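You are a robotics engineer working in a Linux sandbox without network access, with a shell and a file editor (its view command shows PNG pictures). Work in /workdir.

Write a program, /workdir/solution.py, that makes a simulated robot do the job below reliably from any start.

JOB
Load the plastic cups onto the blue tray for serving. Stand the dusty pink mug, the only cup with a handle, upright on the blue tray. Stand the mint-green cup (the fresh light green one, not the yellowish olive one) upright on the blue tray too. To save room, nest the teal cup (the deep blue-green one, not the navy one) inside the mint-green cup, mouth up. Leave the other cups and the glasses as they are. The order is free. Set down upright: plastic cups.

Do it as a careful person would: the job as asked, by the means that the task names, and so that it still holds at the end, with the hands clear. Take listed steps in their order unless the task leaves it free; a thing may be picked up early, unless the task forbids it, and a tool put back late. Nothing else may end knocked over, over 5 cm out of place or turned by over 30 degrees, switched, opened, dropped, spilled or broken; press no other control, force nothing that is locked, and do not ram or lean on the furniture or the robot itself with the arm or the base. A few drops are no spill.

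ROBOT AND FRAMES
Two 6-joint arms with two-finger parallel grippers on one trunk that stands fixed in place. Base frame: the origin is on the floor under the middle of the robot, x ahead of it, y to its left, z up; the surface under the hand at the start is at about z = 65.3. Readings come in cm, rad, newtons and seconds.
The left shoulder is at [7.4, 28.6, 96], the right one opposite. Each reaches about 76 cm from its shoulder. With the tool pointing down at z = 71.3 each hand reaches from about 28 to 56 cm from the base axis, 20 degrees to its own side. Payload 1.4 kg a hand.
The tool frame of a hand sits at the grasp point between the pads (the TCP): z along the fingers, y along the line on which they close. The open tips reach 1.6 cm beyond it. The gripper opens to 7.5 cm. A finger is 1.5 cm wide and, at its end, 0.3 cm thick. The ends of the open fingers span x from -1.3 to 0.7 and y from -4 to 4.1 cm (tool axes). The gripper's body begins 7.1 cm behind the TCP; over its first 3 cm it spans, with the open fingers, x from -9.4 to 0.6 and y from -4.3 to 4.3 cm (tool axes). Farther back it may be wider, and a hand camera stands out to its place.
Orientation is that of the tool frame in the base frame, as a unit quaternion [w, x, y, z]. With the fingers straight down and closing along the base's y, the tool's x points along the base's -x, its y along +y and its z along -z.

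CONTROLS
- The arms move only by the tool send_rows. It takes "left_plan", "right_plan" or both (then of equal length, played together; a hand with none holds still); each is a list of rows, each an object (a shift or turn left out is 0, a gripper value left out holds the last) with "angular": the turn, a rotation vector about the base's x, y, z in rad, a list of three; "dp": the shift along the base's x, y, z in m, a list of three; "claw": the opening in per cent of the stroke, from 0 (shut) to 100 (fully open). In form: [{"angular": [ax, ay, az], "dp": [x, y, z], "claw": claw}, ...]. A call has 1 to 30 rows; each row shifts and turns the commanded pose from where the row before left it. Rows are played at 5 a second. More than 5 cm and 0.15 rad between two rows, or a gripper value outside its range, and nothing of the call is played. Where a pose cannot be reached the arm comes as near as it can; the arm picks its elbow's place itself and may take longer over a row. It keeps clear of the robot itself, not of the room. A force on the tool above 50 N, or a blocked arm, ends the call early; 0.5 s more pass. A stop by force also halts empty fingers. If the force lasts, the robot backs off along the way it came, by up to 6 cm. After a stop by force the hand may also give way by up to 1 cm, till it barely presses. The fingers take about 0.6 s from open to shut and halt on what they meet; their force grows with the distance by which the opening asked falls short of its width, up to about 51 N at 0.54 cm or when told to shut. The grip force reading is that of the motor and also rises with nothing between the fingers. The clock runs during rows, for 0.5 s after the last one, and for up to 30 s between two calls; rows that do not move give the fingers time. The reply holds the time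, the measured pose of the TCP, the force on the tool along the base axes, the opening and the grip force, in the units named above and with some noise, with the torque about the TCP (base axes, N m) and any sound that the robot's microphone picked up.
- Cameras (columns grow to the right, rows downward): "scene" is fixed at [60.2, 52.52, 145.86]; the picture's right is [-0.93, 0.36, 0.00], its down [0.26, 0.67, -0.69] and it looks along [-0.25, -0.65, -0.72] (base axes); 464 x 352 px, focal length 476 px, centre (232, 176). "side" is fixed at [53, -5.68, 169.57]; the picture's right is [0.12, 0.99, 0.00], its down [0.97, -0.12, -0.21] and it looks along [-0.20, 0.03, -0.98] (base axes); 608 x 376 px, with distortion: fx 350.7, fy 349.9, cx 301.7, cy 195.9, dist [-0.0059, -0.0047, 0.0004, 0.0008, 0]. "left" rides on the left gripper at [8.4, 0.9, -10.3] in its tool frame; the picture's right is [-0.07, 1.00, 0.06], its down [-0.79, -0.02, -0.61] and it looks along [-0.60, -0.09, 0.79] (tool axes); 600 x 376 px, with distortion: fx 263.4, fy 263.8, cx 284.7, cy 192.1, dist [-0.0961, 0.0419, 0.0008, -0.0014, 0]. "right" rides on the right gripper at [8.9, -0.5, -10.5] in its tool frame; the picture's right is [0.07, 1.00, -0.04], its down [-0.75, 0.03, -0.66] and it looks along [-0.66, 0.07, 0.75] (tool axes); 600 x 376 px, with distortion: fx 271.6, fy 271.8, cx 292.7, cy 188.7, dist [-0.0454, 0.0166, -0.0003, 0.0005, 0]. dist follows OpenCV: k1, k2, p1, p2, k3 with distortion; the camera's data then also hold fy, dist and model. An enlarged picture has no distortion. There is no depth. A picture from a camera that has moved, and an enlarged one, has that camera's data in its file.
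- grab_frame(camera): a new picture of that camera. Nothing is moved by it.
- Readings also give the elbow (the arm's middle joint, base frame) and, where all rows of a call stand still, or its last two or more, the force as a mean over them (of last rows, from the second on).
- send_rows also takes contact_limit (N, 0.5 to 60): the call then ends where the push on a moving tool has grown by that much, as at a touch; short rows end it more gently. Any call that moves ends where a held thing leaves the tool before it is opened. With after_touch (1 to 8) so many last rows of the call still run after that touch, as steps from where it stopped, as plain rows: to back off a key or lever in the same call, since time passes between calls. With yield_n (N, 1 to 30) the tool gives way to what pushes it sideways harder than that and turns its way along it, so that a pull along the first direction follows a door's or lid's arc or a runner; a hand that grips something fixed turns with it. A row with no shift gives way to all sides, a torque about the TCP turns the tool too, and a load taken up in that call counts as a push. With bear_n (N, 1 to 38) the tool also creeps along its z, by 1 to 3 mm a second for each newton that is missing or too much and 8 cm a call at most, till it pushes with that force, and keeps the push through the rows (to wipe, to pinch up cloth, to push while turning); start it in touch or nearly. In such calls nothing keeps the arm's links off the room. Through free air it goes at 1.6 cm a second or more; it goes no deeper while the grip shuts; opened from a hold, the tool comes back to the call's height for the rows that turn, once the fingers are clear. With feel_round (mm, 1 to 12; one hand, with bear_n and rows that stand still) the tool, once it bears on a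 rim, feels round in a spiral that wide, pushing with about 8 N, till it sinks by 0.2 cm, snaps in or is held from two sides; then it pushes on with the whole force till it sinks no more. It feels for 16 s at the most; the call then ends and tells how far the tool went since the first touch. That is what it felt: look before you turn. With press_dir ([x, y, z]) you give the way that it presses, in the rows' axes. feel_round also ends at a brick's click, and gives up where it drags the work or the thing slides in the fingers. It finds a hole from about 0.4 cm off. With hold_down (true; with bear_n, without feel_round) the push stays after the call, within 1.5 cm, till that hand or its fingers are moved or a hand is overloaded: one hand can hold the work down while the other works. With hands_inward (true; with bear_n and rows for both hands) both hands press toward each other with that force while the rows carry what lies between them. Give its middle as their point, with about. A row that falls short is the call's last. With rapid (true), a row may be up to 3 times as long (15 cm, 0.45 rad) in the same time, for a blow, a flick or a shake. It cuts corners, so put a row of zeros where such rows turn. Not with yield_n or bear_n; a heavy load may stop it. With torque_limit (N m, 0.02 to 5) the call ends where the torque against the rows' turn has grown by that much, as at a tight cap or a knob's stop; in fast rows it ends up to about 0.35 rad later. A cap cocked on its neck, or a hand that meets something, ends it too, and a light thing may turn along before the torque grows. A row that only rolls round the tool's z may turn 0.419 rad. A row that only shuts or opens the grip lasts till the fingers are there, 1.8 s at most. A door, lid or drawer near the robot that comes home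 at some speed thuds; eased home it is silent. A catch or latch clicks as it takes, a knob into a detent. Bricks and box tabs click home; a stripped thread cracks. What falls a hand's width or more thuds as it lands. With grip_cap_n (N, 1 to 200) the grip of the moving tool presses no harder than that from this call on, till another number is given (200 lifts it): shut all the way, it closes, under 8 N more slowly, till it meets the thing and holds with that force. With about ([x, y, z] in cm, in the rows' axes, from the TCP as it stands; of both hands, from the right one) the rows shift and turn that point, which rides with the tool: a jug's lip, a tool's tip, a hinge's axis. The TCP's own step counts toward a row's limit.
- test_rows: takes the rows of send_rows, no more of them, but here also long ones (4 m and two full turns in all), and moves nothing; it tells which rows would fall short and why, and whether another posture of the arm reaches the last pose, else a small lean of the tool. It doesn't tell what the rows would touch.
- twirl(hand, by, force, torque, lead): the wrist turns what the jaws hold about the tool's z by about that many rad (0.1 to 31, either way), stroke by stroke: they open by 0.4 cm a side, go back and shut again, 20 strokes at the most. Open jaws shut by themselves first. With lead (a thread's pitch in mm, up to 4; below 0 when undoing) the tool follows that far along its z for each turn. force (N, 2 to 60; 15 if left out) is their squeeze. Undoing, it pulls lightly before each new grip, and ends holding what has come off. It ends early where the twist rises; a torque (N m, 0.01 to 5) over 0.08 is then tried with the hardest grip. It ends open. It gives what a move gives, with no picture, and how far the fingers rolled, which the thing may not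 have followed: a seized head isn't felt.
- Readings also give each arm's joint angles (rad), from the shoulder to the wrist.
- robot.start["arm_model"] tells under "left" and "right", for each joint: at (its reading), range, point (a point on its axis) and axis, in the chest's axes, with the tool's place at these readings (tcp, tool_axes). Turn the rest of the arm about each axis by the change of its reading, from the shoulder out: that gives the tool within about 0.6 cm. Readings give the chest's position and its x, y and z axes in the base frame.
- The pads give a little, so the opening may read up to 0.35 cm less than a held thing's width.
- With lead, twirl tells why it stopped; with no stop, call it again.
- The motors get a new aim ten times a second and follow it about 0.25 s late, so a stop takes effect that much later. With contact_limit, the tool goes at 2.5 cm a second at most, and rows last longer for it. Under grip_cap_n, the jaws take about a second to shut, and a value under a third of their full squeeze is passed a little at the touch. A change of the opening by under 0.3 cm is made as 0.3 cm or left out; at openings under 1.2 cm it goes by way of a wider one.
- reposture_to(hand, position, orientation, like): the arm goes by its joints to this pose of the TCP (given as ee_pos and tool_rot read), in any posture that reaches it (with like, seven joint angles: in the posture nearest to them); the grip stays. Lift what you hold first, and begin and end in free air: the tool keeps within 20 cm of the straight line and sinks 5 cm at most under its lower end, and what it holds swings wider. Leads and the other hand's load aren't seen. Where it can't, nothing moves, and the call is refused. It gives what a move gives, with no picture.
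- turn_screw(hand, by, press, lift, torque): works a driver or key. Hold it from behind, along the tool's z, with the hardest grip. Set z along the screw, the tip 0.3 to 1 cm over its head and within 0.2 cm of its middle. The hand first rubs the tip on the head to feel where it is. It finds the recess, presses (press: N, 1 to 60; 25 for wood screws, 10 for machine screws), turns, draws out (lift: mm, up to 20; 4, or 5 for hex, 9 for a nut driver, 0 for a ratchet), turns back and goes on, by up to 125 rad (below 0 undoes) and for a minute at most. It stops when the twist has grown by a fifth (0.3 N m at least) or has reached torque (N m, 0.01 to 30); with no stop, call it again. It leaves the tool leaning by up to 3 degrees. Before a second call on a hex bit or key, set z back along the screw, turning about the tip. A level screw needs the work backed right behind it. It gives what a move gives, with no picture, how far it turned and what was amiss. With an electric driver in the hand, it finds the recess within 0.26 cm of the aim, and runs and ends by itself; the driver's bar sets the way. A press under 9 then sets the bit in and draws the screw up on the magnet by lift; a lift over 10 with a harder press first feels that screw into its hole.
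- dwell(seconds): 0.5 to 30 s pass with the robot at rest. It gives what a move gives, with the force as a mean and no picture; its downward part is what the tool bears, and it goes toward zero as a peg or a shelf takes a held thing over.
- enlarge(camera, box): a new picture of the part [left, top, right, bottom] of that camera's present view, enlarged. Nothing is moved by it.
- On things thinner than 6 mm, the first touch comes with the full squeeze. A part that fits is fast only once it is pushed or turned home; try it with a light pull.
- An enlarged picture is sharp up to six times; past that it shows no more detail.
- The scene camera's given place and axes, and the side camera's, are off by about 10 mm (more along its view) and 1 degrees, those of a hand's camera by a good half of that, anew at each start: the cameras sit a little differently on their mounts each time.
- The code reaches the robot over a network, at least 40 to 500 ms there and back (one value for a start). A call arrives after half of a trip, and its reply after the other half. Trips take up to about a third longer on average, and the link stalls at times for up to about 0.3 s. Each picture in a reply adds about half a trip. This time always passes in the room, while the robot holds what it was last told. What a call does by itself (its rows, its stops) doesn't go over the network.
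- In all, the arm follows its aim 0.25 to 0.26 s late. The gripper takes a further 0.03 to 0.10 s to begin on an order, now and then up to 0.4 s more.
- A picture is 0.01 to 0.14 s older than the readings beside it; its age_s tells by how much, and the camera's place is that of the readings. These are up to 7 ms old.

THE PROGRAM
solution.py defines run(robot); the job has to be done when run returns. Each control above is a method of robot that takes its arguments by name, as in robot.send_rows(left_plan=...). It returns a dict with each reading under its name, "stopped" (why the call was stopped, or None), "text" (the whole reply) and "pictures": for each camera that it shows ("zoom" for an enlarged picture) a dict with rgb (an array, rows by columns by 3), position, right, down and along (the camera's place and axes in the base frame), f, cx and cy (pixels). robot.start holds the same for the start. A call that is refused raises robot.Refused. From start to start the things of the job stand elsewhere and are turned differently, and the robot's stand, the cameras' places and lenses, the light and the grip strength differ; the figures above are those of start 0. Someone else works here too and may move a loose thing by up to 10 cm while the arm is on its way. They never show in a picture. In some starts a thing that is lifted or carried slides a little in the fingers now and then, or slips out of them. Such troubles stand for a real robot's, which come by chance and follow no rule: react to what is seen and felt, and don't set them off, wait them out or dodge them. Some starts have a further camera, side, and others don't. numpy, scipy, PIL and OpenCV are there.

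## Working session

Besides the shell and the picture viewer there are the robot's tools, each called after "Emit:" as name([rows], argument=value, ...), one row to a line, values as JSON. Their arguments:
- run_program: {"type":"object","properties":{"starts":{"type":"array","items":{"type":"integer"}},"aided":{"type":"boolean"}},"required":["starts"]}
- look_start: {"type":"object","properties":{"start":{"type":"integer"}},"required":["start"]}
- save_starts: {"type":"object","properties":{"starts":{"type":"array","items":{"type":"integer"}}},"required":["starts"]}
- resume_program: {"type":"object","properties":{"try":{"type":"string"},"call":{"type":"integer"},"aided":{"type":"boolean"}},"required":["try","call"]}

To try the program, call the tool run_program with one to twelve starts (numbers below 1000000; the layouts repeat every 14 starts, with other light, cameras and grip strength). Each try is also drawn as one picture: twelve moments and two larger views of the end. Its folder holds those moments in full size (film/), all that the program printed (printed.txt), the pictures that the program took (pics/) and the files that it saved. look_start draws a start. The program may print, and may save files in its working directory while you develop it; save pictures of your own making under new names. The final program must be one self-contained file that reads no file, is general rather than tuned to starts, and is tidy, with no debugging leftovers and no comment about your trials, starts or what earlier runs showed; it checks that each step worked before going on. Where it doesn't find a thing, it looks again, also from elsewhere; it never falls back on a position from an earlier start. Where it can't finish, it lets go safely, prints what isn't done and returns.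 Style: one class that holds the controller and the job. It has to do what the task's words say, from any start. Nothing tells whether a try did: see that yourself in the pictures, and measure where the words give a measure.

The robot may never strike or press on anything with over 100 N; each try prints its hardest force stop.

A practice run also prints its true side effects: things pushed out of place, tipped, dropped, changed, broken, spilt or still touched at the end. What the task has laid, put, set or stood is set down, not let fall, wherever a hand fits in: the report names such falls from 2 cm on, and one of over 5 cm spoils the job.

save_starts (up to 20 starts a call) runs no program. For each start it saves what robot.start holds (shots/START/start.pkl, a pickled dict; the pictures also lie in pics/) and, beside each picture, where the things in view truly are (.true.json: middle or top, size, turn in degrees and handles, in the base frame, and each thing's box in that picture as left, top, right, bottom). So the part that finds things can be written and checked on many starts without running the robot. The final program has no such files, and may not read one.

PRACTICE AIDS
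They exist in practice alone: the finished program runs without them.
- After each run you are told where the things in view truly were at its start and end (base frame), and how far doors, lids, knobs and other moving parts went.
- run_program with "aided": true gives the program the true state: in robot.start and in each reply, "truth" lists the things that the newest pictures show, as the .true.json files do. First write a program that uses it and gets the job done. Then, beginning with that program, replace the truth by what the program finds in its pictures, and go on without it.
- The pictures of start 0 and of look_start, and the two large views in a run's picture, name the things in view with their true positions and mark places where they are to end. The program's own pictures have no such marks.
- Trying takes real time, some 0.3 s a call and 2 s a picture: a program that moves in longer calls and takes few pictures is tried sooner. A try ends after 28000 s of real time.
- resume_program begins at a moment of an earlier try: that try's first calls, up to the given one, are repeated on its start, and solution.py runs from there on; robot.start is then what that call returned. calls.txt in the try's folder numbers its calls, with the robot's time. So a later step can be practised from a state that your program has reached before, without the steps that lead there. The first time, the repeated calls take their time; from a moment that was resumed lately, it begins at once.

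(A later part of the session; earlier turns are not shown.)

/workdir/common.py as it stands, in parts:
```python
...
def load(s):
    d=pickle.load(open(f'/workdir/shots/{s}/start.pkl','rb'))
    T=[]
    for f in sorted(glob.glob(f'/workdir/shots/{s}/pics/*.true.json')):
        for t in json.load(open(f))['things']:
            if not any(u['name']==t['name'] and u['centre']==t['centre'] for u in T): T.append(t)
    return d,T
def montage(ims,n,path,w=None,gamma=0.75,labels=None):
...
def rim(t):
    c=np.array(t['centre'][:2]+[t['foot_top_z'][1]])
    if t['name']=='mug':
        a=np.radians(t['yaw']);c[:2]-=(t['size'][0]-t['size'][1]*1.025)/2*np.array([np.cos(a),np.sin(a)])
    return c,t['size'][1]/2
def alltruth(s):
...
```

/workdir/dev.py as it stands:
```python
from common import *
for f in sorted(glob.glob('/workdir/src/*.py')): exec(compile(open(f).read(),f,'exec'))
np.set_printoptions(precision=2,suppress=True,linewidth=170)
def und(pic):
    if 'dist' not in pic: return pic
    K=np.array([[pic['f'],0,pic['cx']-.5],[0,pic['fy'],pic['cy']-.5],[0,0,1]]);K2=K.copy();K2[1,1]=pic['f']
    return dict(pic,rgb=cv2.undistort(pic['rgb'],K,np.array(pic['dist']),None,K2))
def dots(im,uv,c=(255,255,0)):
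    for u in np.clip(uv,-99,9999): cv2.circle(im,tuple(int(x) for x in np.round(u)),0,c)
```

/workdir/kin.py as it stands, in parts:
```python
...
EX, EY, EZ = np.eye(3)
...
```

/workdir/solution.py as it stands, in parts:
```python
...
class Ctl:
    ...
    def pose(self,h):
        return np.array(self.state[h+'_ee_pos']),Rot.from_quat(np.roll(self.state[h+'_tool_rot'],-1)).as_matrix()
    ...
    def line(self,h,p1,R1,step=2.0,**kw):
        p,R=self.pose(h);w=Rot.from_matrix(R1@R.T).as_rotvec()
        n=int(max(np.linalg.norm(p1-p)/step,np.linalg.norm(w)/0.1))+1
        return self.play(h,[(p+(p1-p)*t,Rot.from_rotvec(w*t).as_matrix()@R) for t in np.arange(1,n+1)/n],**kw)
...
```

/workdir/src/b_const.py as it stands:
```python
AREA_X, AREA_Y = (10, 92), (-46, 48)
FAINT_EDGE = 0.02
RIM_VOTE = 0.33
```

```bash
cd /workdir && cat solution.py | tail -150; cat cal.py; cat t1.py
```

```text
import numpy as np
from scipy.spatial.transform import Rotation as Rot
def rot(axis, angle):
    return Rot.from_rotvec(np.asarray(axis, float) * angle).as_matrix()
EX, EY, EZ = np.eye(3)
def rx(a):
    c, s = np.cos(a), np.sin(a); return np.array([[1, 0, 0], [0, c, -s], [0, s, c]])
def ry(a):
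    c, s = np.cos(a), np.sin(a); return np.array([[c, 0, s], [0, 1, 0], [-s, 0, c]])
def rz(a):
    c, s = np.cos(a), np.sin(a); return np.array([[c, -s, 0], [s, c, 0], [0, 0, 1]])
class Arm:
    """Closed-form kinematics; angles are (base, shoulder, elbow, wrist pitch, wrist yaw, roll)."""
    def __init__(self, model, chest):
        pts = np.array(model["point"], float); axes = np.array(model["axis"], float)
        at = model["at"]; tool = np.array(model["tool_axes"], float).T
        self.origin = np.array([pts[0, 0], pts[0, 1], pts[1, 2]]) + chest
        self.lead = np.linalg.norm(pts[1, :2] - pts[0, :2])
        self.upper = np.linalg.norm(pts[3] - pts[1])
        fore = pts[4] - pts[3]
        self.fore = np.linalg.norm(fore)
        out = np.cross(axes[1], EZ)
        self.crank = np.arctan2(fore @ out, fore[2]) - at[1] - at[3]
        wrist = pts[5] + axes[5] * ((pts[6] - pts[5]) @ axes[5])
        self.neck = np.linalg.norm(wrist - pts[4])
        self.wrist_in_tool = tool.T @ (wrist - model["tcp"])
        self.range = np.array(model["range"], float)[[0, 1, 3, 4, 5, 6]]
        self.range[0] = [-2.5, 2.5]
        self.range[4] -= np.pi / 2
    def forward(self, q):
        a, b, c = q[1], q[1] + q[2] + self.crank, q[1] + q[2] + q[3]
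        lengths = np.array([self.upper, self.fore, self.neck])
        wrist = np.array([self.lead + lengths @ np.sin([a, b, c]), 0, lengths @ np.cos([a, b, c])])
        R = rz(q[0]) @ ry(c) @ rx(q[4]) @ rz(q[5])
        return self.origin + rz(q[0]) @ wrist - R @ self.wrist_in_tool, R
    def inverse(self, p, R):
        w = p + R @ self.wrist_in_tool - self.origin
        base = np.arctan2(w[1], w[0])
        M = rz(-base) @ R
        pitch = np.arctan2(M[0, 2], M[2, 2]) % (2 * np.pi)
        yaw = -np.arcsin(np.clip(M[1, 2], -1, 1))
        roll = np.arctan2(M[1, 0], M[1, 1])
        u = np.hypot(w[0], w[1]) - self.lead - self.neck * np.sin(pitch)
        v = w[2] - self.neck * np.cos(pitch)
        cos = (u * u + v * v - self.upper ** 2 - self.fore ** 2) / (2 * self.upper * self.fore)
        if abs(cos) > 1: return None
        bend = np.arccos(cos)
        sh = np.arctan2(u, v) - np.arctan2(self.fore * np.sin(bend), self.upper + self.fore * cos)
        el = bend - self.crank
        return np.array([base, sh, el, pitch - sh - el, yaw, roll])
    def margin(self, p, R):
        q = self.inverse(p, R)
        if q is None: return -1.0
        return min(np.min(q - self.range[:, 0]), np.min(self.range[:, 1] - q), (q[2] + self.crank - 0.2))
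def tool(heading, tilt, lean=0):
    return rz(heading) @ rx(lean) @ ry(np.pi - tilt)
import pickle
class Ctl:
    def __init__(self, robot):
        self.robot=robot; self.state=robot.start; self.log=[]; self.truth=list(robot.start.get('truth',[]))
        self.arms={h:Arm(robot.start['arm_model'][h],np.array(robot.start['chest position'])) for h in ('left','right')}
    def pose(self,h):
        return np.array(self.state[h+'_ee_pos']),Rot.from_quat(np.roll(self.state[h+'_tool_rot'],-1)).as_matrix()
    def play(self,h,poses,**kw):
        p,R=self.pose(h);rows=[]
        for p1,R1 in poses:
            rows.append({'dp':((p1-p)/100).tolist(),'angular':Rot.from_matrix(R1@R.T).as_rotvec().tolist()});p,R=p1,R1
        for i in range(0,len(rows),30):
            self.state=self.robot.send_rows(**{h+'_plan':rows[i:i+30]},**kw)
            if self.state['stopped']: print('STOP',self.state['stopped']);return False
        return True
    def line(self,h,p1,R1,step=2.0,**kw):
        p,R=self.pose(h);w=Rot.from_matrix(R1@R.T).as_rotvec()
        n=int(max(np.linalg.norm(p1-p)/step,np.linalg.norm(w)/0.1))+1
        return self.play(h,[(p+(p1-p)*t,Rot.from_rotvec(w*t).as_matrix()@R) for t in np.arange(1,n+1)/n],**kw)
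    def swing(self,h,p1,R1):
        a=self.arms[h];p,R=self.pose(h);p1=np.array(p1,float)
        assert a.margin(p1,R1)>0,(h,p1,a.inverse(p1,R1))
        q0,q1=a.inverse(p,R),a.inverse(p1,R1)
        n=int(max(np.linalg.norm(p1-p)/2.5,np.abs(q1-q0).max()/0.06))+1
        return self.play(h,[a.forward(q0+(q1-q0)*t) for t in np.arange(1,n+1)/n])
    def claw(self,h,c,**kw):
        self.state=self.robot.send_rows(**{h+'_plan':[{'claw':c},{}]},**kw)
    def shot(self,tag,cam,box=None):
        r=self.robot.grab_frame(camera=cam) if box is None else self.robot.enlarge(camera=cam,box=[int(b) for b in box])
        pic=r['pictures'][cam if box is None else 'zoom']
        self.log.append(dict(tag=tag,cam=cam,pic=pic,truth=r.get('truth'),state={k:v for k,v in self.state.items() if k.startswith(('left_','right_'))}))
        for t in r.get('truth',[]):
            if not any(u['name']==t['name'] and u['centre']==t['centre'] for u in self.truth): self.truth.append(t)
        return pic
    def zoom(self,tag,cam,P,half):
        c=self.robot.start['pictures'][cam];d=np.array(P)-c['position'];z=d@c['along']
        u,v,s=c['cx']+c['f']*(d@c['right'])/z,c['cy']+c['f']*(d@c['down'])/z,c['f']*half/z
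        H,W=c['rgb'].shape[:2]
        return self.shot(tag,cam,[max(u-s,0),max(v-s,0),min(u+s,W),min(v+s,H)])
    def save(self): pickle.dump(dict(log=self.log,truth=self.truth),open('log.pkl','wb'))
def run(robot):
    import sys,re;sys.stdout=open('out.txt','w');np.set_printoptions(precision=2,suppress=True,linewidth=150)
    c=Ctl(robot);D=np.radians
    p,R=c.pose('left');c.line('left',np.array([p[0],p[1],100]),R);c.swing('left',[19,45,104],tool(D(50),D(20)))
    h='right';a=c.arms[h];cmd=list(c.pose(h))
    def rows(p,R,poses):
        o=[]
        for p1,R1 in poses:
            o.append({'dp':((p1-p)/100).tolist(),'angular':Rot.from_matrix(R1@R.T).as_rotvec().tolist()});p,R=p1,R1
        return o
    def to(p1,R1,step=1.,b=np.zeros(6),wait=1):
        p,R=c.pose(h);p1=np.array(p1,float);w=Rot.from_matrix(R1@R.T).as_rotvec();n=int(max(np.linalg.norm(p1-p)/step,np.linalg.norm(w)/0.1))+1
        q=a.inverse(p,R);lead=a.inverse(*cmd)-q;P=[]
        for t in np.arange(1,n+1)/n:
            q1=a.inverse(p+(p1-p)*t,Rot.from_rotvec(w*t).as_matrix()@R);dq=q1-q;q=q1
            lead+=(np.sign(dq)*b-lead)*np.minimum(1,abs(dq)/.003);P.append(a.forward(q+lead))
        c.state=robot.send_rows(right_plan=rows(*cmd,P)+[{}]*wait);cmd[:]=P[-1]
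        return c.pose(h)[0]-p1
    def fix(p1):
        e=p1-c.pose(h)[0];c.state=robot.send_rows(right_plan=[{'dp':(e/100).tolist()},{}]);cmd[0]=cmd[0]+e
        return c.pose(h)[0]-p1
    to([cmd[0][0],cmd[0][1],100],cmd[1]);R=tool(D(20),D(20));to([50,-4,90],R,2)
    for b in ([0]*6,[0,.008,0,0,0,0],[0,.014,0,0,0,0],[.002,.012,.005,.003,.003,0],[.004,.014,.012,.008,.006,0]):
        P=np.array([52,-4,84.]);to(P,R);E=[];E2=[];E3=[]
        for k,d in enumerate(([0,0,3],[0,0,3],[0,0,-2],[0,0,-2],[0,0,-2],[0,0,2],[1,0,0],[0,1,0],[-1,-1,0],[0,0,-2],[0,0,1],[.5,0,0],[0,.5,0],[-5,3,0],[5,-3,0],[0,0,-1])):
            P=P+d;E.append(to(P,R,.7,np.array(b)))
            if k%2: E2.append(to(P,R,.7,np.array(b)))
            else: E3.append(fix(P))
        print(b,*[(np.sqrt(np.mean(np.square(e),0)),abs(np.array(e)).max(0)) for e in(E,E2,E3)])
    to([38,-8,98],R,2)
    for hd,t in ((0,10),(0,30),(60,10),(90,10),(120,10)):
        for x in (17,20,23,26):
            R=tool(D(hd),D(t));r=robot.test_rows(right_plan=rows(*cmd,[(np.array([x,0,z]),R) for z in range(99,70,-1)]))
            m=re.search(r'\(row (\d+): ([^;]*)',r['text'])
            print('T',hd,t,x,(100-int(m[1]),m[2][-24:]) if m else (r['text'][:40],list(r)[2]))
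    sys.stdout.flush()
from vis0 import *
import sys
ims=[]
for run in sys.argv[1:]:
  L=pickle.load(open(f'runs/{run}/log.pkl','rb'));print(run)
  cups=[t for t in L['truth'] if 'cup' in t['name'] or t['name']=='mug']
  PT=[circle(rim(t)[0],rim(t)[1]-(.05 if 'cup' in t['name'] else .2)) for t in cups]
  P=np.vstack([p for p,t in PT]);T=np.vstack([t for p,t in PT])
  for e in L['log']:
    if e['tag'] not in('view','area'): continue
    v=View(e['pic']);p0,R0=v.pos.copy(),v.R.copy();h=e['cam']
    piv=np.array(e['state'][h+'_ee_pos']) if e['tag']=='view' else p0
    def pose(x): Q=Rot.from_rotvec(np.radians(x[:3])).as_matrix();return piv+Q@(p0-piv)+x[3:],Q@R0
    rng=np.random.default_rng(0);n=v.normals(P,T)
    def sc(x):
        E=v.edge(v.project(P[::2],*pose(x))[:,None]+np.array([-1.5,1.5])[:,None]*n[::2,None],n[::2,None]).max(1);return (E/(E+.02)).mean()
    sg=np.array([2.5]*3+[.7]*3) if e['tag']=='view' else np.array([.8]*3+[.8]*3)
    X=rng.normal(size=(2500,6))*sg;S=np.array([sc(x) for x in X])
    for k in (.3,.15,.08):
        i=np.argsort(-S)[:20];X=np.repeat(X[i],30,0);X[1:]+=rng.normal(size=(599,6))*sg*k;S=np.array([sc(x) for x in X])
    x=X[S.argmax()]
    for w in (4,3,2,2,2):
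        uv=v.project(P,*pose(x));o=np.arange(-w,w+.1,.25);E=v.edge(uv[:,None]+o[:,None]*n[:,None],n[:,None])
        j=E.argmax(1);ok=(E.max(1)>.015)&(j>0)&(j<len(o)-1);tg=uv+o[j,None]*n
        r=least_squares(lambda x:np.r_[((v.project(P,*pose(x))-tg)*n).sum(1)[ok],x/sg*1.5],x,loss='soft_l1',f_scale=.7);x=r.x
    if e['tag']=='view':
        Rt=Rot.from_quat(np.roll(e['state'][h+'_tool_rot'],-1)).as_matrix()
        print(h[0],piv.round(0),'world',x,'tool',Rt.T@x[:3],Rt.T@x[3:],ok.sum(),round(np.median(abs(r.fun)),2))
    else: print(h,x,ok.sum(),round(np.median(abs(r.fun)),2))
    im=v.rgb.copy()
    for u in v.project(P,*pose(x)): cv2.circle(im,tuple(np.round(u).astype(int)),0,(255,255,0))
    ims.append(im)
montage(ims[:9],3,'v/a.png')
from dev import *
import time
ims=[];rows=[];lab=[]
for f in sorted(glob.glob('runs/00[356]_*/log.pkl')):
    L=pickle.load(open(f,'rb'));T=[]
    for t in L['truth'][:4]+[t for e in L['log'] if e['tag'] in('view','area','full') for t in e['truth']]:
        if t['name']!='tray' and not any(u['centre']==t['centre'] for u in T): T.append(dict(t))
    T[2]['name']='teal';z=T[1]['foot_top_z'][1]
    for e in L['log']:
        if e['tag'] not in('view','area'): continue
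        pic=und(e['pic']);v=make_view(pic);v.grey=table_colour(v,z-9.5);t0=time.time()
        R=find_rims(v,z,np.arange(2.4,5.6,.16));im=pic['rgb'].copy()
        for r in R:
            dots(im,project(v,r.pos+r.r*ring(40)),(255,255,0) if r.vote>.45 else (255,0,0))
            d=[np.linalg.norm(on_level(v,project(v,rim(t)[0]),z)-r.pos) for t in T];k=np.argmin(d)
            ok=d[k]<3.3 and ('glass' in T[k]['name'] or abs(r.r/rim(T[k])[1]-1)<.13)
            rows.append((T[k]['name'] if ok else 'none',e['cam'],r.vote,*r.shade))
        if '006' in f and e['cam']!='side':ims.append(im);lab.append(f[5:16])
print(time.time()-t0)
montage(ims[:12],4,'v/a.png',w=480,labels=lab)
for n in sorted({r[0] for r in rows}):
    A=np.array([r[2:] for r in rows if r[0]==n and (r[2]>.42)]);print(n[:12],len(A),*np.percentile(A,[5,50,95],axis=0).T)
```

```bash
cd /workdir && python t1.py && cat shots/0/pics/000_scene.true.json | head -c 1500; python - <<'E'
import pickle
d=pickle.load(open('/workdir/shots/0/start.pkl','rb'));print(d.keys());print(d['arm_model']['right'])
E
```

```text
0.16329026222229004
dark grey pl 36 [0.57 0.83 0.93] [-2.68 -1.8  -1.18] [-0.06 -0.03  0.02] [-0.01  0.09  0.13]
dimpled glas 2 [0.46 0.54 0.61] [0.08 0.11 0.14] [-0.01  0.04  0.09] [-0.02 -0.    0.01]
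faceted glas 68 [0.46 0.62 0.82] [-0.49 -0.17  0.25] [-0.09 -0.    0.04] [-0.09  0.    0.08]
floral glass 58 [0.46 0.71 0.85] [-0.45 -0.16  0.13] [-0.1   0.    0.04] [-0.05  0.01  0.12]
mint plastic 62 [0.68 0.82 0.9 ] [-1.89 -1.11 -0.56] [-0.6  -0.42 -0.32] [-0.6  -0.43 -0.31]
mug 52 [0.61 0.92 0.96] [-2.86 -2.49 -1.6 ] [0.12 0.26 0.41] [-0.07 -0.01  0.04]
navy plastic 59 [0.61 0.82 0.93] [-2.86 -2.39 -1.73] [-0.16 -0.1  -0.02] [0.11 0.26 0.34]
none 518 [0.42 0.48 0.84] [-2.61 -0.86  0.16] [-0.43  0.01  0.23] [-0.5   0.01  0.17]
olive plasti 43 [0.61 0.83 0.93] [-2.13 -1.45 -0.9 ] [-0.11 -0.07 -0.  ] [-0.79 -0.57 -0.37]
pale grey pl 60 [0.65 0.79 0.87] [-1.89 -0.92 -0.58] [-0.1  -0.06 -0.02] [0.04 0.11 0.15]
plain highba 33 [0.48 0.7  0.83] [-0.31 -0.09  0.25] [-0.02  0.01  0.13] [-0.2  -0.01  0.02]
plastic cup 60 [0.5  0.8  0.94] [-3.01 -2.77 -2.11] [-0.04 -0.01  0.02] [-0.01  0.02  0.07]
short glass 48 [0.44 0.6  0.87] [-0.27 -0.08  0.17] [-0.04  0.    0.06] [-0.06 -0.03  0.01]
slim glass 62 [0.47 0.71 0.87] [-0.51 -0.15  0.2 ] [-0.04 -0.    0.04] [-0.06  0.01  0.15]
teal 71 [0.6  0.86 0.93] [-2.62 -2.09 -1.43] [-0.83 -0.68 -0.42] [0.03 0.11 0.18]
{"time_s": 0.0, "things": [{"name": "mug", "centre": [55.1, -18.7, 69.9], "size": [10.5, 7.4, 9.3], "yaw": 94.0, "tilt": 0, "foot_top_z": [65.3, 74.6], "box": [116, 159, 153, 209]}, {"name": "tray", "centre": [59.0, 2.5, 66.2], "size": [22.9, 32.8, 1.9], "yaw": 84.0, "tilt": 0, "foot_top_z": [65.3, 67.1], "box": [54, 224, 243, 352]}, {"name": "mint plastic cup", "centre": [28.6, -8.9, 69.7], "size": [6.5, 6.3, 8.8], "yaw": -122.0, "tilt": 0, "foot_top_z": [65.3, 74.1], "box": [257, 166, 288, 212]}, {"name": "plastic cup", "centre": [41.4, -10.2, 69.7], "size": [6.5, 6.3, 8.8], "yaw": 132.0, "tilt": 0, "foot_top_z": [65.3, 74.1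], "box": [196, 177, 228, 224]}, {"name": "plastic cup", "centre": [38.9, -18.6, 69.7], "size": [6.5, 6.3, 8.8], "yaw": -76.0, "tilt": 0, "foot_top_z": [65.3, 74.1], "box": [196, 148, 226, 181]}, {"name": "navy plastic cup", "centre": [46.0, -23.5, 69.7], "size": [6.5, 6.3, 8.8], "yaw": -116.0, "tilt": 0, "foot_top_z": [65.3, 74.1], "box": [158, 142, 188, 173]}, {"name": "pale grey plastic cup", "centre": [48.2, -15.0, 69.7], "size": [6.5, 6.3, 8.8], "yaw": 84.0, "tilt": 0, "foot_top_z": [65.3, 74.1], "box": [157, 170, 189, 216]}, {"name": "faceted glass", "centre": [36.7, -2.2, 70.7], "size": [6.4, 6.3, 10.8], "yaw": 43.0, "tilt": 0, "foot_top_z": [65.3, 76.1], "box": [232, 191, 265, 247]}, {"name": "slim glass", "centre": [35.2, 5.4, 71.5], "size": [5.5, 5.4, 12.6], "yaw": -17.0, "tilt": 0, "foot_top_z": [65.3, 77.8], "box": [257, 213, 288, 252]}, {"nadict_keys(['stopped', 'text', 'time', 'left_ee_pos', 'left_tool_rot', 'left_wrist_force', 'left_wrist_torque', 'left_gripper_width', 'left_gripper_force', 'left_joint angles', 'left_elbow', 'right_ee_pos', 'right_tool_rot', 'right_wrist_force', 'right_wrist_torque', 'right_gripper_width', 'right_gripper_force', 'right_joint angles', 'right_elbow', 'chest position', 'chest axes', 'pictures', 'arm_model'])
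{'at': [0.30124, 0.27437, 0.0, 1.70466, 1.16413, 1.56556, 0.30194], 'range': [[-2.58309, 3.01942], [-1.53589, 2.05949], [0.0, 0.0], [0.03491, 3.05433], [-1.53589, 1.53589], [0.03491, 3.10669], [-2.05949, 2.05949]], 'point': [[6.0, -30.0, -4.09], [7.91, -29.4, 0.0], [7.91, -29.4, 0.0], [14.74, -27.28, 25.41], [38.49, -19.9, 21.19], [42.25, -18.74, 13.78], [38.47, -19.89, 10.26]], 'axis': [[0.0, 0.0, 1.0], [-0.2967, 0.955, 0.0], [0.0, 0.0, 0.0], [-0.2967, 0.955, 0.0], [-0.2967, 0.955, 0.0], [-0.955, -0.2967, 0.0017], [-0.0032, 0.0045, -1.0]], 'slides': [False, False, False, False, False, False, False], 'tcp': [34.03, -19.83, -2.82], 'tool_axes': [[-1.0, 0.0007, 0.0032], [0.0007, 1.0, 0.0045], [-0.0032, 0.0045, -1.0]]}
```

View /workdir/v/a.png

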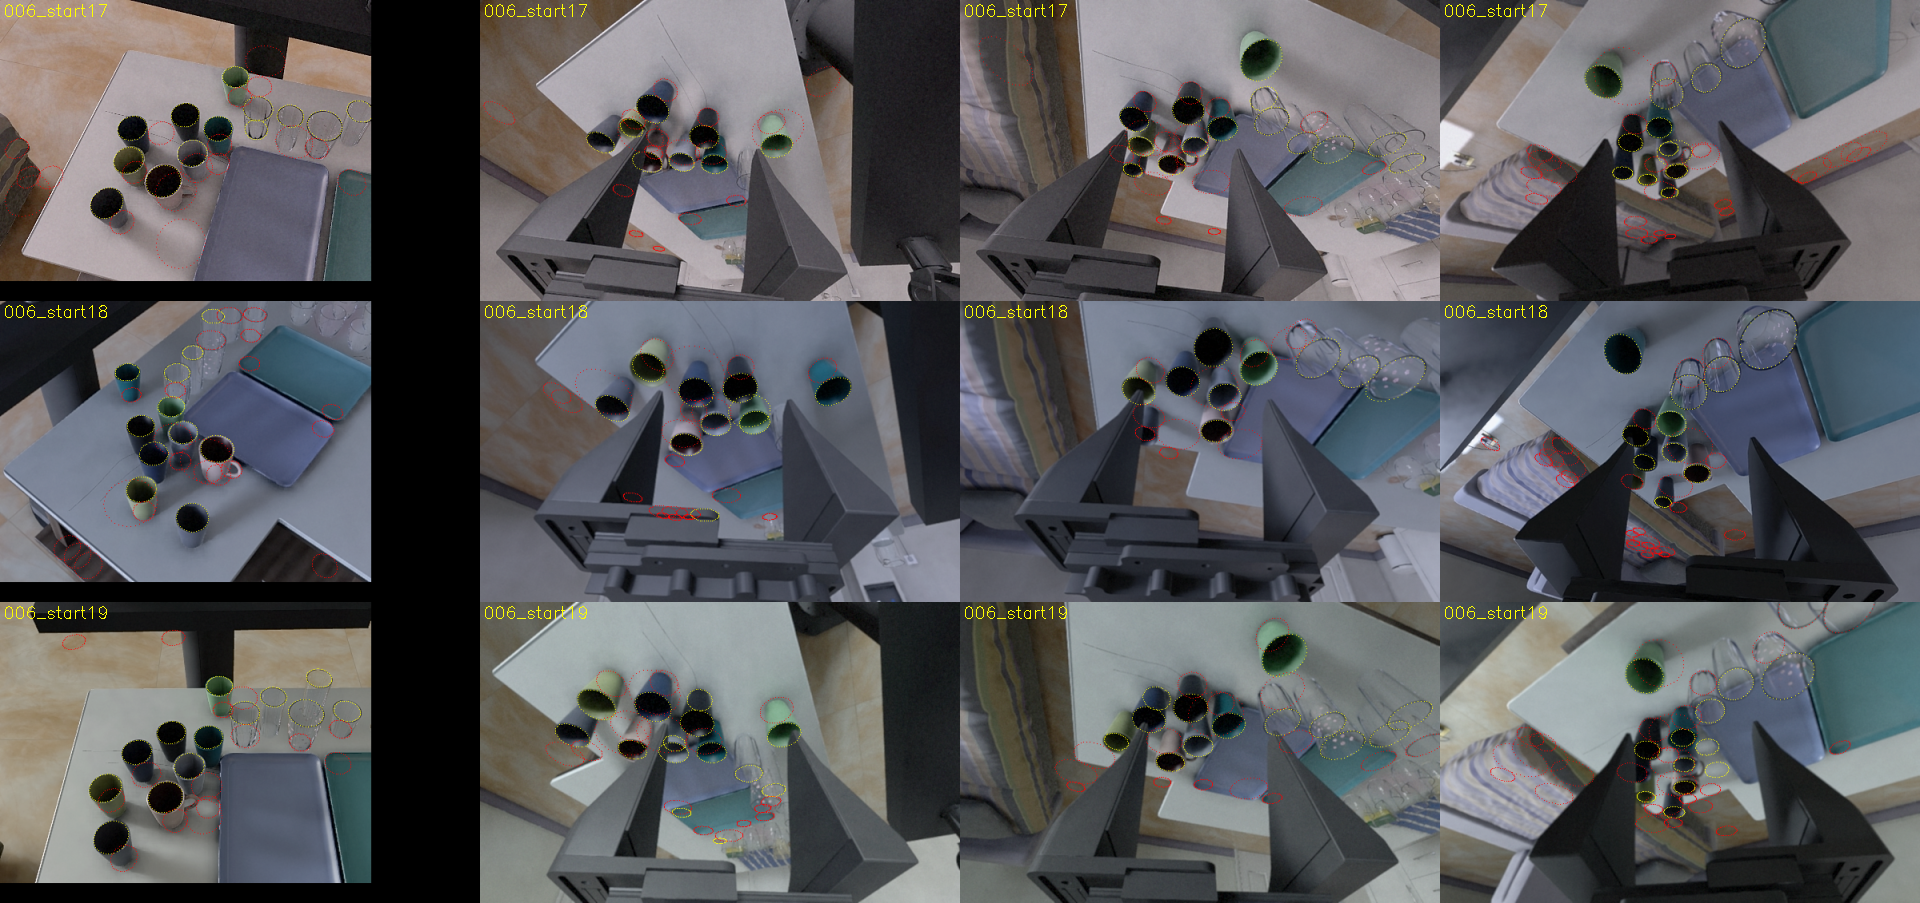

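```bash
cd /workdir && cat > src/bb_arm.py <<'E'


# ---------------------------------------------------------------- arms

def turn(vectors):
    """Rotation matrices for rotation vectors."""
    vectors = np.array(vectors, float)
    return Rotation.from_rotvec(vectors.reshape(-1, 3)).as_matrix().reshape(vectors.shape + (3,))


def turn_between(first, second):
    return Rotation.from_matrix(second @ first.T).as_rotvec()


def yawed(angles):
    return turn(np.multiply.outer(angles, EZ))


def attitude(heading, tilt, lean=0.0):
    """Fingers down, tilted forward along the heading; the camera is behind them."""
    return yawed(heading) @ turn(lean * EX) @ turn((np.pi - tilt) * EY)


def size(vectors):
    return np.linalg.norm(vectors, axis=-1)


def make_arm(model, chest):
    """Link lengths and ranges of the joints: base, shoulder, elbow, pitch, yaw and roll."""
    points, axes, at = (np.array(model[key], float) for key in ("point", "axis", "at"))
    forearm = points[4] - points[3]
    wrist = points[5] + axes[5] * ((points[6] - points[5]) @ axes[5])
    crank = np.arctan2(forearm @ np.cross(axes[1], EZ), forearm[2]) - at[1] - at[3]
    limits = np.array(model["range"], float)[[0, 1, 3, 4, 5, 6]]
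    limits[0], limits[2, 0], limits[4] = (-2.5, 2.5), LEAST_BEND - crank, limits[4] - np.pi / 2
    return Record(origin=np.r_[points[0, :2], points[1, 2]] + chest, crank=crank, limits=limits,
                  offset=size(points[1, :2] - points[0, :2]),
                  links=size([points[3] - points[1], forearm, wrist - points[4]]),
                  wrist=np.array(model["tool_axes"], float) @ (wrist - model["tcp"]))


def pose_of(arm, joints):
    slopes = np.cumsum(joints[1:4]) + [0, arm.crank, 0]
    wrist = [arm.offset + arm.links @ np.sin(slopes), 0, arm.links @ np.cos(slopes)]
    rot = yawed(joints[0]) @ turn(slopes[2] * EY) @ turn(joints[4] * EX) @ yawed(joints[5])
    return arm.origin + yawed(joints[0]) @ wrist - rot @ arm.wrist, rot


def joints_for(arm, pos, rot):
    wrist = pos + rot @ arm.wrist - arm.origin
    base = np.arctan2(wrist[..., 1], wrist[..., 0])
    local = yawed(-base) @ rot
    slope = np.arctan2(local[..., 0, 2], local[..., 2, 2]) % (2 * np.pi)
    upper, fore, neck = arm.links
    out = size(wrist[..., :2]) - arm.offset - neck * np.sin(slope)
    up = wrist[..., 2] - neck * np.cos(slope)
    bend = np.arccos(np.clip((out**2 + up**2 - upper**2 - fore**2) / (2 * upper * fore), -1, 1))
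    shoulder = np.arctan2(out, up) - np.arctan2(fore * np.sin(bend), upper + fore * np.cos(bend))
    elbow = bend - arm.crank
    return np.stack([base, shoulder, elbow, slope - shoulder - elbow,
                     -np.arcsin(np.clip(local[..., 1, 2], -1, 1)),
                     np.arctan2(local[..., 1, 0], local[..., 1, 1])], -1)


def joint_room(arm, pos, rot):
    """How far the tightest joint is from its end; negative for a pose out of reach."""
    joints = joints_for(arm, pos, rot)
    return np.minimum(joints - arm.limits[:, 0], arm.limits[:, 1] - joints).min(-1)
E
echo "LEAST_BEND = 0.2" >> src/b_const.py
python - <<'E'
from dev import *
d,T=load(0)
A={h:make_arm(d['arm_model'][h],d['chest position']) for h in('left','right')};print(A['right'])
a=A['right'];p=np.array([40,-10,90.]);R=attitude(.4,.2,.1);q=joints_for(a,p,R);print(q,pose_of(a,q)[0])
for h,P,hd,t in (('right',(42,-30,102),90,-15),('right',(42,-16,102),100,-20),('right',(42,0,102),110,-20),('right',(34,6,102),120,-15),('right',(48,-22,100),90,-10),('right',(48,-8,100),100,-25),('right',(36,-20,102),90,-10),('right',(42,-16,106),100,-20),('left',(42,20,102),-100,-15),('left',(40,2,102),-110,-15),('left',(46,28,102),-90,-15)):
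    R=attitude(hd*DEG,t*DEG);print(h,P,hd,t,joint_room(A[h],np.array(P),R).round(2),joints_for(A[h],np.array(P),R),P+R@[9,0,-10.5])
L=pickle.load(open('runs/006_start17/log.pkl','rb'))
for e in L['log'][:5]:
    p=e['pic'];print(e['tag'],e['cam'],p['rgb'].shape,{k:(np.round(v,2).tolist() if k!='model' else v) for k,v in p.items() if k in('along','f','cx','cy','age_s')})
for s in range(14):
    T=alltruth(s);print(s,[rim(T[i])[0].round(0).tolist() for i in(0,2,3)],T[1]['centre'][:2],T[1]['size'][:2])
E
```

```text
namespace(origin=array([  6., -30.,  96.]), crank=np.float64(-0.24015820366843266), limits=array([[-2.5 ,  2.5 ],
       [-1.54,  2.06],
       [ 0.44,  3.05],
       [-1.54,  1.54],
       [-1.54,  1.54],
       [-2.06,  2.06]]), offset=np.float64(2.0020239758804097), links=array([26.4 , 25.23,  7.4 ]), wrist=array([ -4.4 ,  -0.  , -16.62]))
[ 0.49  0.47  1.54  0.92 -0.08  0.1 ] [ 40. -10.  90.]
right (42, -30, 102) 90 -15 -0.02 [ 0.23  0.41  1.23  1.56  0.25 -1.33] [ 42.   -35.98 114.47]
right (42, -16, 102) 100 -20 -0.22 [ 0.6   0.67  0.86  1.76  0.32 -1.12] [ 42.84 -20.79 114.94]
right (42, 0, 102) 110 -20 -0.47 [ 0.88  1.07  0.24  2.01  0.3  -1.02] [ 43.66  -4.57 114.94]
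right (34, 6, 102) 120 -15 -0.46 [ 1.07  1.04  0.24  2.    0.22 -1.01] [ 36.99   0.82 114.47]
right (48, -22, 100) 90 -10 -0.24 [ 0.35  0.84  0.58  1.78  0.16 -1.22] [ 48.   -29.04 111.9 ]
right (48, -8, 100) 100 -25 -0.46 [ 0.69  1.13  0.24  2.    0.38 -1.02] [ 48.65 -11.66 113.32]
right (36, -20, 102) 90 -10 -0.04 [ 0.52  0.32  1.33  1.57  0.15 -1.04] [ 36.   -27.04 113.9 ]
right (42, -16, 106) 100 -20 -0.53 [ 0.6   0.84  0.38  2.06  0.32 -1.12] [ 42.84 -20.79 118.94]
left (42, 20, 102) -100 -15 -0.09 [-0.49  0.52  1.08  1.63 -0.25  1.24] [ 43.04  25.88 114.47]
left (40, 2, 102) -110 -15 -0.47 [-0.86  1.03  0.24  2.01 -0.23  1.05] [ 42.04   7.62 114.47]
left (46, 28, 102) -90 -15 -0.15 [-0.26  0.63  0.89  1.68 -0.25  1.3 ] [ 46.    33.98 114.47]
full scene (352, 464, 3) {'along': [-0.52, -0.17, -0.83], 'f': 313.3, 'cx': 232.0, 'cy': 176.0, 'age_s': 0.11}
area scene (352, 464, 3) {'along': [-0.52, -0.17, -0.83], 'f': 527.7, 'cx': 294.3, 'cy': 133.1, 'age_s': 0.13}
full side (378, 608, 3) {'along': [-0.25, 0.16, -0.95], 'f': 503.6, 'cx': 300.0, 'cy': 185.0, 'age_s': 0.12}
area side (378, 608, 3) {'along': [-0.25, 0.16, -0.95], 'f': 766.6, 'cx': 323.7, 'cy': 99.1, 'age_s': 0.11}
view right (377, 600, 3) {'along': [0.33, 0.59, -0.73], 'f': 248.5, 'cx': 286.0, 'cy': 192.3, 'age_s': 0.14}
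0 [[55.0, -20.0, 75.0], [29.0, -9.0, 74.0], [41.0, -10.0, 74.0]] [59.0, 2.5] [22.9, 32.8]
1 [[60.0, -14.0, 77.0], [42.0, -7.0, 77.0], [28.0, -6.0, 77.0]] [61.6, 8.2] [23.4, 34.9]
2 [[75.0, -7.0, 83.0], [46.0, -1.0, 83.0], [30.0, -7.0, 83.0]] [62.3, 15.2] [26.9, 38.3]
3 [[60.0, -5.0, 76.0], [29.0, 1.0, 75.0], [44.0, 2.0, 75.0]] [59.8, 17.8] [23.2, 34.8]
4 [[56.0, -3.0, 74.0], [40.0, 0.0, 73.0], [24.0, 2.0, 73.0]] [55.5, 14.7] [23.2, 32.4]
5 [[62.0, -8.0, 75.0], [32.0, 3.0, 75.0], [48.0, 1.0, 75.0]] [64.2, 14.6] [24.0, 34.1]
6 [[62.0, -1.0, 86.0], [41.0, -0.0, 85.0], [20.0, 0.0, 85.0]] [59.0, 17.7] [25.5, 38.4]
7 [[23.0, -2.0, 76.0], [38.0, -5.0, 76.0], [52.0, -14.0, 76.0]] [55.9, 8.4] [24.9, 35.5]
8 [[55.0, -19.0, 74.0], [40.0, -11.0, 73.0], [28.0, -9.0, 73.0]] [56.5, 2.4] [22.2, 33.7]
9 [[64.0, 1.0, 79.0], [45.0, 3.0, 78.0], [26.0, 0.0, 78.0]] [61.5, 18.7] [23.5, 33.9]
10 [[68.0, -7.0, 79.0], [41.0, -7.0, 78.0], [49.0, -4.0, 78.0]] [64.4, 10.6] [24.3, 33.8]
11 [[28.0, -4.0, 77.0], [46.0, -6.0, 77.0], [59.0, -13.0, 77.0]] [62.3, 7.8] [23.0, 34.1]
12 [[56.0, -14.0, 86.0], [40.0, -5.0, 85.0], [23.0, -3.0, 85.0]] [59.9, 11.5] [26.2, 37.6]
13 [[62.0, -12.0, 77.0], [30.0, -5.0, 76.0], [47.0, -5.0, 76.0]] [62.9, 10.7] [24.9, 35.4]
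```

```bash
cd /workdir && python - <<'E'
from dev import *
d,T=load(0)
a=make_arm(d['arm_model']['right'],d['chest position'])
for y in(-30,-20,-10,0):
  for hd,t,l in((90,-10,0),(100,-15,0),(90,-10,15),(100,-15,20),(110,-10,20),(100,-5,20),(60,-5,15)):
    R=attitude(hd*DEG,t*DEG,l*DEG);xs=np.arange(20,70.);P=np.c_[xs,xs*0+y,xs*0+100];ok=joint_room(a,P,R)>.08
    if ok.any():print(y,hd,t,l,xs[ok].min(),xs[ok].max(),P[ok][-1]+R@[9,0,-10.5],R@[-.63,0,.77])
E
```

```text
-30 90 -10 0 25.0 41.0 [ 41.   -37.04 111.9 ] [ 0.    0.49 -0.87]
-30 100 -15 0 24.0 45.0 [ 46.04 -35.88 112.47] [-0.07  0.4  -0.91]
```

```bash
cd /workdir && python - <<'E'
from dev import *
d,T=load(0)
a=make_arm(d['arm_model']['right'],d['chest position'])
for y in(-30,-20,-10,0):
  for hd,t,l in((90,-10,-10),(90,-15,-20),(100,-15,-20),(110,-10,-20),(60,-5,-15),(60,-10,-20),(40,0,-10)):
    R=attitude(hd*DEG,t*DEG,l*DEG);xs=np.arange(20,70.);P=np.c_[xs,xs*0+y,xs*0+100];ok=joint_room(a,P,R)>.08
    if ok.any():print(y,hd,t,l,xs[ok].min(),xs[ok].max(),P[ok][-1]+R@[9,0,-10.5],R@[-.63,0,.77])
E
```

```text
-30 90 -10 -10 20.0 52.0 [ 49.93 -37.04 111.72] [ 0.15  0.49 -0.85]
-30 90 -15 -20 20.0 59.0 [ 54.73 -35.98 111.72] [ 0.31  0.41 -0.85]
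-30 100 -15 -20 20.0 61.0 [ 57.84 -36.63 111.72] [ 0.23  0.46 -0.85]
-30 110 -10 -20 20.0 62.0 [ 60.58 -38.01 111.19] [ 0.11  0.56 -0.82]
-30 60 -5 -15 20.0 50.0 [ 43.45 -35.52 110.86] [ 0.46  0.38 -0.79]
-30 60 -10 -20 20.0 51.0 [ 43.95 -34.06 111.19] [ 0.5   0.27 -0.82]
-30 40 0 -10 20.0 45.0 [ 36.93 -34.39 110.34] [ 0.57  0.3  -0.76]
-20 90 -10 -10 20.0 47.0 [ 44.93 -27.04 111.72] [ 0.15  0.49 -0.85]
-20 90 -15 -20 20.0 55.0 [ 50.73 -25.98 111.72] [ 0.31  0.41 -0.85]
-20 100 -15 -20 20.0 57.0 [ 53.84 -26.63 111.72] [ 0.23  0.46 -0.85]
-20 110 -10 -20 20.0 59.0 [ 57.58 -28.01 111.19] [ 0.11  0.56 -0.82]
-20 60 -5 -15 20.0 45.0 [ 38.45 -25.52 110.86] [ 0.46  0.38 -0.79]
-20 60 -10 -20 22.0 44.0 [ 36.95 -24.06 111.19] [ 0.5   0.27 -0.82]
-20 40 0 -10 20.0 41.0 [ 32.93 -24.39 110.34] [ 0.57  0.3  -0.76]
-10 90 -10 -10 20.0 36.0 [ 33.93 -17.04 111.72] [ 0.15  0.49 -0.85]
-10 90 -15 -20 21.0 45.0 [ 40.73 -15.98 111.72] [ 0.31  0.41 -0.85]
-10 100 -15 -20 20.0 51.0 [ 47.84 -16.63 111.72] [ 0.23  0.46 -0.85]
-10 110 -10 -20 20.0 55.0 [ 53.58 -18.01 111.19] [ 0.11  0.56 -0.82]
-10 60 -5 -15 25.0 29.0 [ 22.45 -15.52 110.86] [ 0.46  0.38 -0.79]
-10 40 0 -10 20.0 29.0 [ 20.93 -14.39 110.34] [ 0.57  0.3  -0.76]
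0 110 -10 -20 20.0 45.0 [ 43.58  -8.01 111.19] [ 0.11  0.56 -0.82]
```

```bash
cd /workdir && cat > src/k_robot.py <<'E'


class Interrupted(Exception):
    """A step did not go as planned; the scene has to be looked at afresh."""


class CupLoader:
    """The controller of both arms and the job that they do."""

    def __init__(self, robot):
        self.robot, self.state = robot, robot.start
        self.hands = [self.make_hand("right", -1), self.make_hand("left", 1)]
        self.fixed = {name: np.zeros(6) for name in ("scene", "side") if name in robot.start["pictures"]}

    def make_hand(self, name, side):
        """error and mount are small motions (turn, shift): of the real hand and of its camera."""
        hand = Record(name=name, side=side, error=np.zeros(6), mount=np.zeros(6),
                      arm=make_arm(self.state["arm_model"][name], self.state["chest position"]))
        hand.aim = self.read_pose(hand)
        return hand

    # ------------------------------------------------------------ moving

    def read_pose(self, hand):
        quaternion = np.roll(self.state[hand.name + "_tool_rot"], -1)
        return np.array(self.state[hand.name + "_ee_pos"], float), Rotation.from_quat(quaternion).as_matrix()

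    def real_pose(self, hand):
        pos, rot = self.read_pose(hand)
        return pos + rot @ hand.error[3:], rot @ turn(hand.error[:3])

    @staticmethod
    def as_read(hand, pos, rot):
        """What the motors read when the real hand has this pose."""
        rot = rot @ turn(-hand.error[:3])
        return pos - rot @ hand.error[3:], rot

    def opening(self, hand):
        return self.state[hand.name + "_gripper_width"]

    def send(self, hand, rows, **options):
        self.state = self.robot.send_rows(**{hand.name + "_plan": rows}, **options)
        if self.state["stopped"]:
            hand.aim = self.read_pose(hand)
            raise Interrupted(self.state["stopped"])

    def follow(self, hand, path, **options):
        """Play a path of joint angles, each joint led by as much as its friction holds it back."""
        joints = joints_for(hand.arm, *self.read_pose(hand))
        lead, poses = joints_for(hand.arm, *hand.aim) - joints, []
        for step in np.diff([joints, *path], axis=0):
            joints = joints + step
            lead += (np.sign(step) * FRICTION_LEAD - lead) * np.minimum(1, abs(step) / 0.003)
            poses.append(pose_of(hand.arm, joints + lead))
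        poses.append(poses[-1])
        for first in range(0, len(poses), MOST_ROWS):
            part = poses[first:first + MOST_ROWS]
            self.send(hand, rows_through([hand.aim, *part]), **options)
            hand.aim = part[-1]

    def glide(self, hand, pos, rot, step=1.5, **options):
        """Move the real hand along a straight line."""
        (start, start_rot), (end, end_rot) = self.read_pose(hand), self.as_read(hand, pos, rot)
        twist = turn_between(start_rot, end_rot)
        count = int(max(size(end - start) / step, size(twist) / 0.08)) + 1
        share = np.arange(1, count + 1)[:, None] / count
        path = joints_for(hand.arm, start + share * (end - start), turn(share * twist) @ start_rot)
        self.follow(hand, path, **options)

    def swing(self, hand, pos, rot):
        """Move the empty hand through free air by its joints."""
        start, end = self.read_pose(hand), self.as_read(hand, pos, rot)
        first, last = joints_for(hand.arm, *start), joints_for(hand.arm, *end)
        count = int(max(size(end[0] - start[0]) / 2.5, abs(last - first).max() / 0.06)) + 1
        self.follow(hand, np.linspace(first, last, count + 1)[1:])

    def claw(self, hand, share):
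        self.send(hand, [{"claw": share}, {}], grip_cap_n=GRIP_FORCE)

    def park(self, hand):
        pos, rot = self.real_pose(hand)
        if pos[2] < 98:
            self.glide(hand, np.r_[pos[:2], 99], rot)
        self.swing(hand, np.array([19, 45 * hand.side, 104]), attitude(50 * DEG * hand.side, 20 * DEG))

    # ------------------------------------------------------------ looking

    def enlarged(self, camera, left=0.0, top=0.0, span=1.0):
        rows, columns = np.shape(self.robot.start["pictures"][camera]["rgb"])[:2]
        box = np.round(np.array([left, top, left + span, top + span]) * [columns, rows, columns, rows])
        return self.robot.enlarge(camera=camera, box=box.astype(int).tolist())["pictures"]["zoom"]

    def fixed_picture(self, camera):
        """A fixed camera's picture at twice its size, pieced together from four enlargements."""
        whole = dict(self.robot.start["pictures"][camera])
        rows, columns = np.shape(whole["rgb"])[:2]
        whole.update({key: 2 * whole[key] for key in ("f", "cx", "cy")},
                     rgb=np.zeros((2 * rows, 2 * columns, 3), np.uint8))
        for left, top in ((0, 0), (0, 0.48), (0.48, 0), (0.48, 0.48)):
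            part = self.enlarged(camera, left, top, 0.52)
            scale = whole["f"] / part["f"]
            shift = [whole[key] - 0.5 - scale * (part[key] - 0.5) for key in ("cx", "cy")]
            cv2.warpAffine(np.asarray(part["rgb"], np.uint8), np.c_[scale * np.eye(2), shift],
                           (2 * columns, 2 * rows), whole["rgb"], borderMode=cv2.BORDER_TRANSPARENT)
        return whole
E
cat >> src/bb_arm.py <<'E'


def rows_through(poses):
    return [{"dp": ((end - start) / 100).tolist(), "angular": turn_between(start_rot, end_rot).tolist()}
            for (start, start_rot), (end, end_rot) in zip(poses, poses[1:])]
E
cat >> src/b_const.py <<'E'
FRICTION_LEAD = np.array([0.002, 0.012, 0.005, 0.003, 0.003, 0])
MOST_ROWS = 30
GRIP_FORCE = 30
E
sed -i "s|^for f in sorted.*|SRC=''.join(open(f).read() for f in sorted(glob.glob('/workdir/src/*.py')));open('/tmp/all.py','w').write(SRC);exec(compile(SRC,'/tmp/all.py','exec'))|" dev.py
cat > collect.py <<'E'

def run(robot):
    import pickle,sys,time;sys.stdout=open('out.txt','w');c=CupLoader(robot);log=[];truth=list(robot.start['truth'])
    def add(tag,cam,pic):
        log.append(dict(tag=tag,cam=cam,pic=pic,state={k:v for k,v in c.state.items() if k.startswith(('left_','right_'))}))
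        for t in robot.grab_frame(camera=cam)['truth']:
            if not any(u['centre']==t['centre'] for u in truth): truth.append(t)
    for h in c.hands[::-1]: c.park(h)
    for cam in c.fixed: add('fixed',cam,c.fixed_picture(cam))
    for h in c.hands:
        for k,(x,y,hd,t,l) in enumerate(((42,32,90,-15,12),(50,20,100,-15,20),(34,12,100,-15,16),(30,16,10,6,0))):
            c.swing(h,np.array([x,y*h.side,100.]),attitude(-h.side*hd*DEG,t*DEG,h.side*l*DEG));add('view%d'%k,h.name,c.enlarged(h.name))
            print(h.name,c.read_pose(h)[0])
        c.claw(h,40);add('half',h.name,c.enlarged(h.name));c.claw(h,0);add('shut',h.name,c.enlarged(h.name))
        c.park(h)
    pickle.dump(dict(log=log,truth=truth,start=robot.start),open('log.pkl','wb'));sys.stdout.flush()
E
cat src/*.py collect.py > solution.py
```

```text
(no output)
```

Emit:
run_program(starts=[28,30], aided=true)

```text
start 28: the program ran to its end; ended at 71 s after 50 calls; force stops 0; side effects: none; picture: runs/011_start28/film.png
truly, at the start (base frame, cm): mug middle [55.1, -18.7, 69.9], turned 94.0 degrees; tray middle [59.0, 2.5, 66.2], turned 84.0 degrees; mint plastic cup middle [28.6, -8.9, 69.7], turned -122.0 degrees; plastic cup middle [41.4, -10.2, 69.7], turned 132.0 degrees; slim glass middle [35.2, 5.4, 71.5], turned -17.0 degrees; plastic cup middle [38.9, -18.6, 69.7], turned -76.0 degrees; floral glass middle [38.8, 12.6, 71.0], turned 24.0 degrees; plain highball glass middle [34.4, 20.3, 71.4], turned -26.0 degrees; faceted glass middle [36.7, -2.2, 70.7], turned 43.0 degrees; navy plastic cup middle [46.0, -23.5, 69.7], turned -116.0 degrees; pale grey plastic cup middle [48.2, -15.0, 69.7], turned 84.0 degrees; short glass middle [38.5, 26.4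, 69.3], turned 99.0 degrees; olive plastic cup middle [55.4, -32.6, 69.7], turned -38.0 degrees; short glass middle [38.1, 33.9, 69.3], turned 115.0 degrees
truly, at the end (base frame, cm): mug middle [55.1, -18.7, 69.9], turned 94.0 degrees; tray middle [59.0, 2.5, 66.2], turned 84.0 degrees; mint plastic cup middle [28.6, -8.9, 69.7], turned -122.0 degrees; plastic cup middle [41.4, -10.2, 69.7], turned 132.0 degrees; short glass middle [40.9, 44.2, 69.3], turned 102.0 degrees; short glass middle [38.1, 33.9, 69.3], turned 115.0 degrees; short glass middle [40.4, 54.5, 69.3], turned 99.0 degrees; plain highball glass middle [34.4, 20.3, 71.4], turned -26.0 degrees; short glass middle [38.5, 26.4, 69.3], turned 99.0 degrees

start 30: the program ran to its end; ended at 68 s after 50 calls; force stops 0; side effects: none; picture: runs/011_start30/film.png
truly, at the start (base frame, cm): mug middle [73.4, -6.7, 77.7], turned -179.0 degrees; tray middle [62.3, 15.2, 73.4], turned 89.0 degrees; mint plastic cup middle [46.1, -1.1, 77.5], turned -107.0 degrees; plastic cup middle [29.6, -6.9, 77.5], turned 25.0 degrees; slim glass middle [38.5, 15.4, 79.3], turned -17.0 degrees; floral glass middle [38.0, 23.9, 78.7], turned 33.0 degrees; faceted glass middle [37.8, 5.4, 78.3], turned 36.0 degrees; plain highball glass middle [32.0, 31.6, 79.1], turned -17.0 degrees; short glass middle [33.7, 39.5, 76.8], turned 94.0 degrees; plastic cup middle [43.5, -10.4, 77.5], turned -67.0 degrees; short glass middle [33.3, 48.1, 76.8], turned 154.0 degrees; pale grey plastic cup middle [57.9, -6.1, 77.5], turned 104.0 degrees
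truly, at the end (base frame, cm): mug middle [73.4, -6.7, 77.7], turned -179.0 degrees; tray middle [62.3, 15.2, 73.4], turned 89.0 degrees; mint plastic cup middle [46.1, -1.1, 77.5], turned -107.0 degrees; plastic cup middle [29.6, -6.9, 77.5], turned 25.0 degrees; short glass middle [33.3, 48.1, 76.8], turned 154.0 degrees; plain highball glass middle [32.0, 31.6, 79.1], turned -17.0 degrees; short glass middle [33.7, 39.5, 76.8], turned 94.0 degrees; short glass middle [32.6, 59.5, 76.8], turned 161.0 degrees; floral glass middle [38.0, 23.9, 78.7], turned 33.0 degrees; short glass middle [32.7, 70.2, 76.8], turned 108.0 degrees; dimpled glass middle [45.0, 63.1, 76.4], turned 108.0 degrees
```

```bash
cd /workdir && cat runs/011_start28/out.txt; python - <<'E'
from dev import *
L=pickle.load(open('runs/011_start30/log.pkl','rb'))['log']
montage([cv2.resize(e['pic']['rgb'],(600,376)) for e in L[:12]],3,'v/a.png',w=560,labels=[e['cam']+e['tag'] for e in L])
E
```

```text
right [ 42.   -32.02  99.68]
right [ 49.88 -19.97  99.74]
right [ 34.01 -11.93  99.96]
right [ 30.02 -15.95 100.11]
left [41.77 31.9  99.65]
left [49.79 19.97 99.85]
left [ 33.93  12.06 100.11]
left [ 29.95  16.04 100.11]
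```

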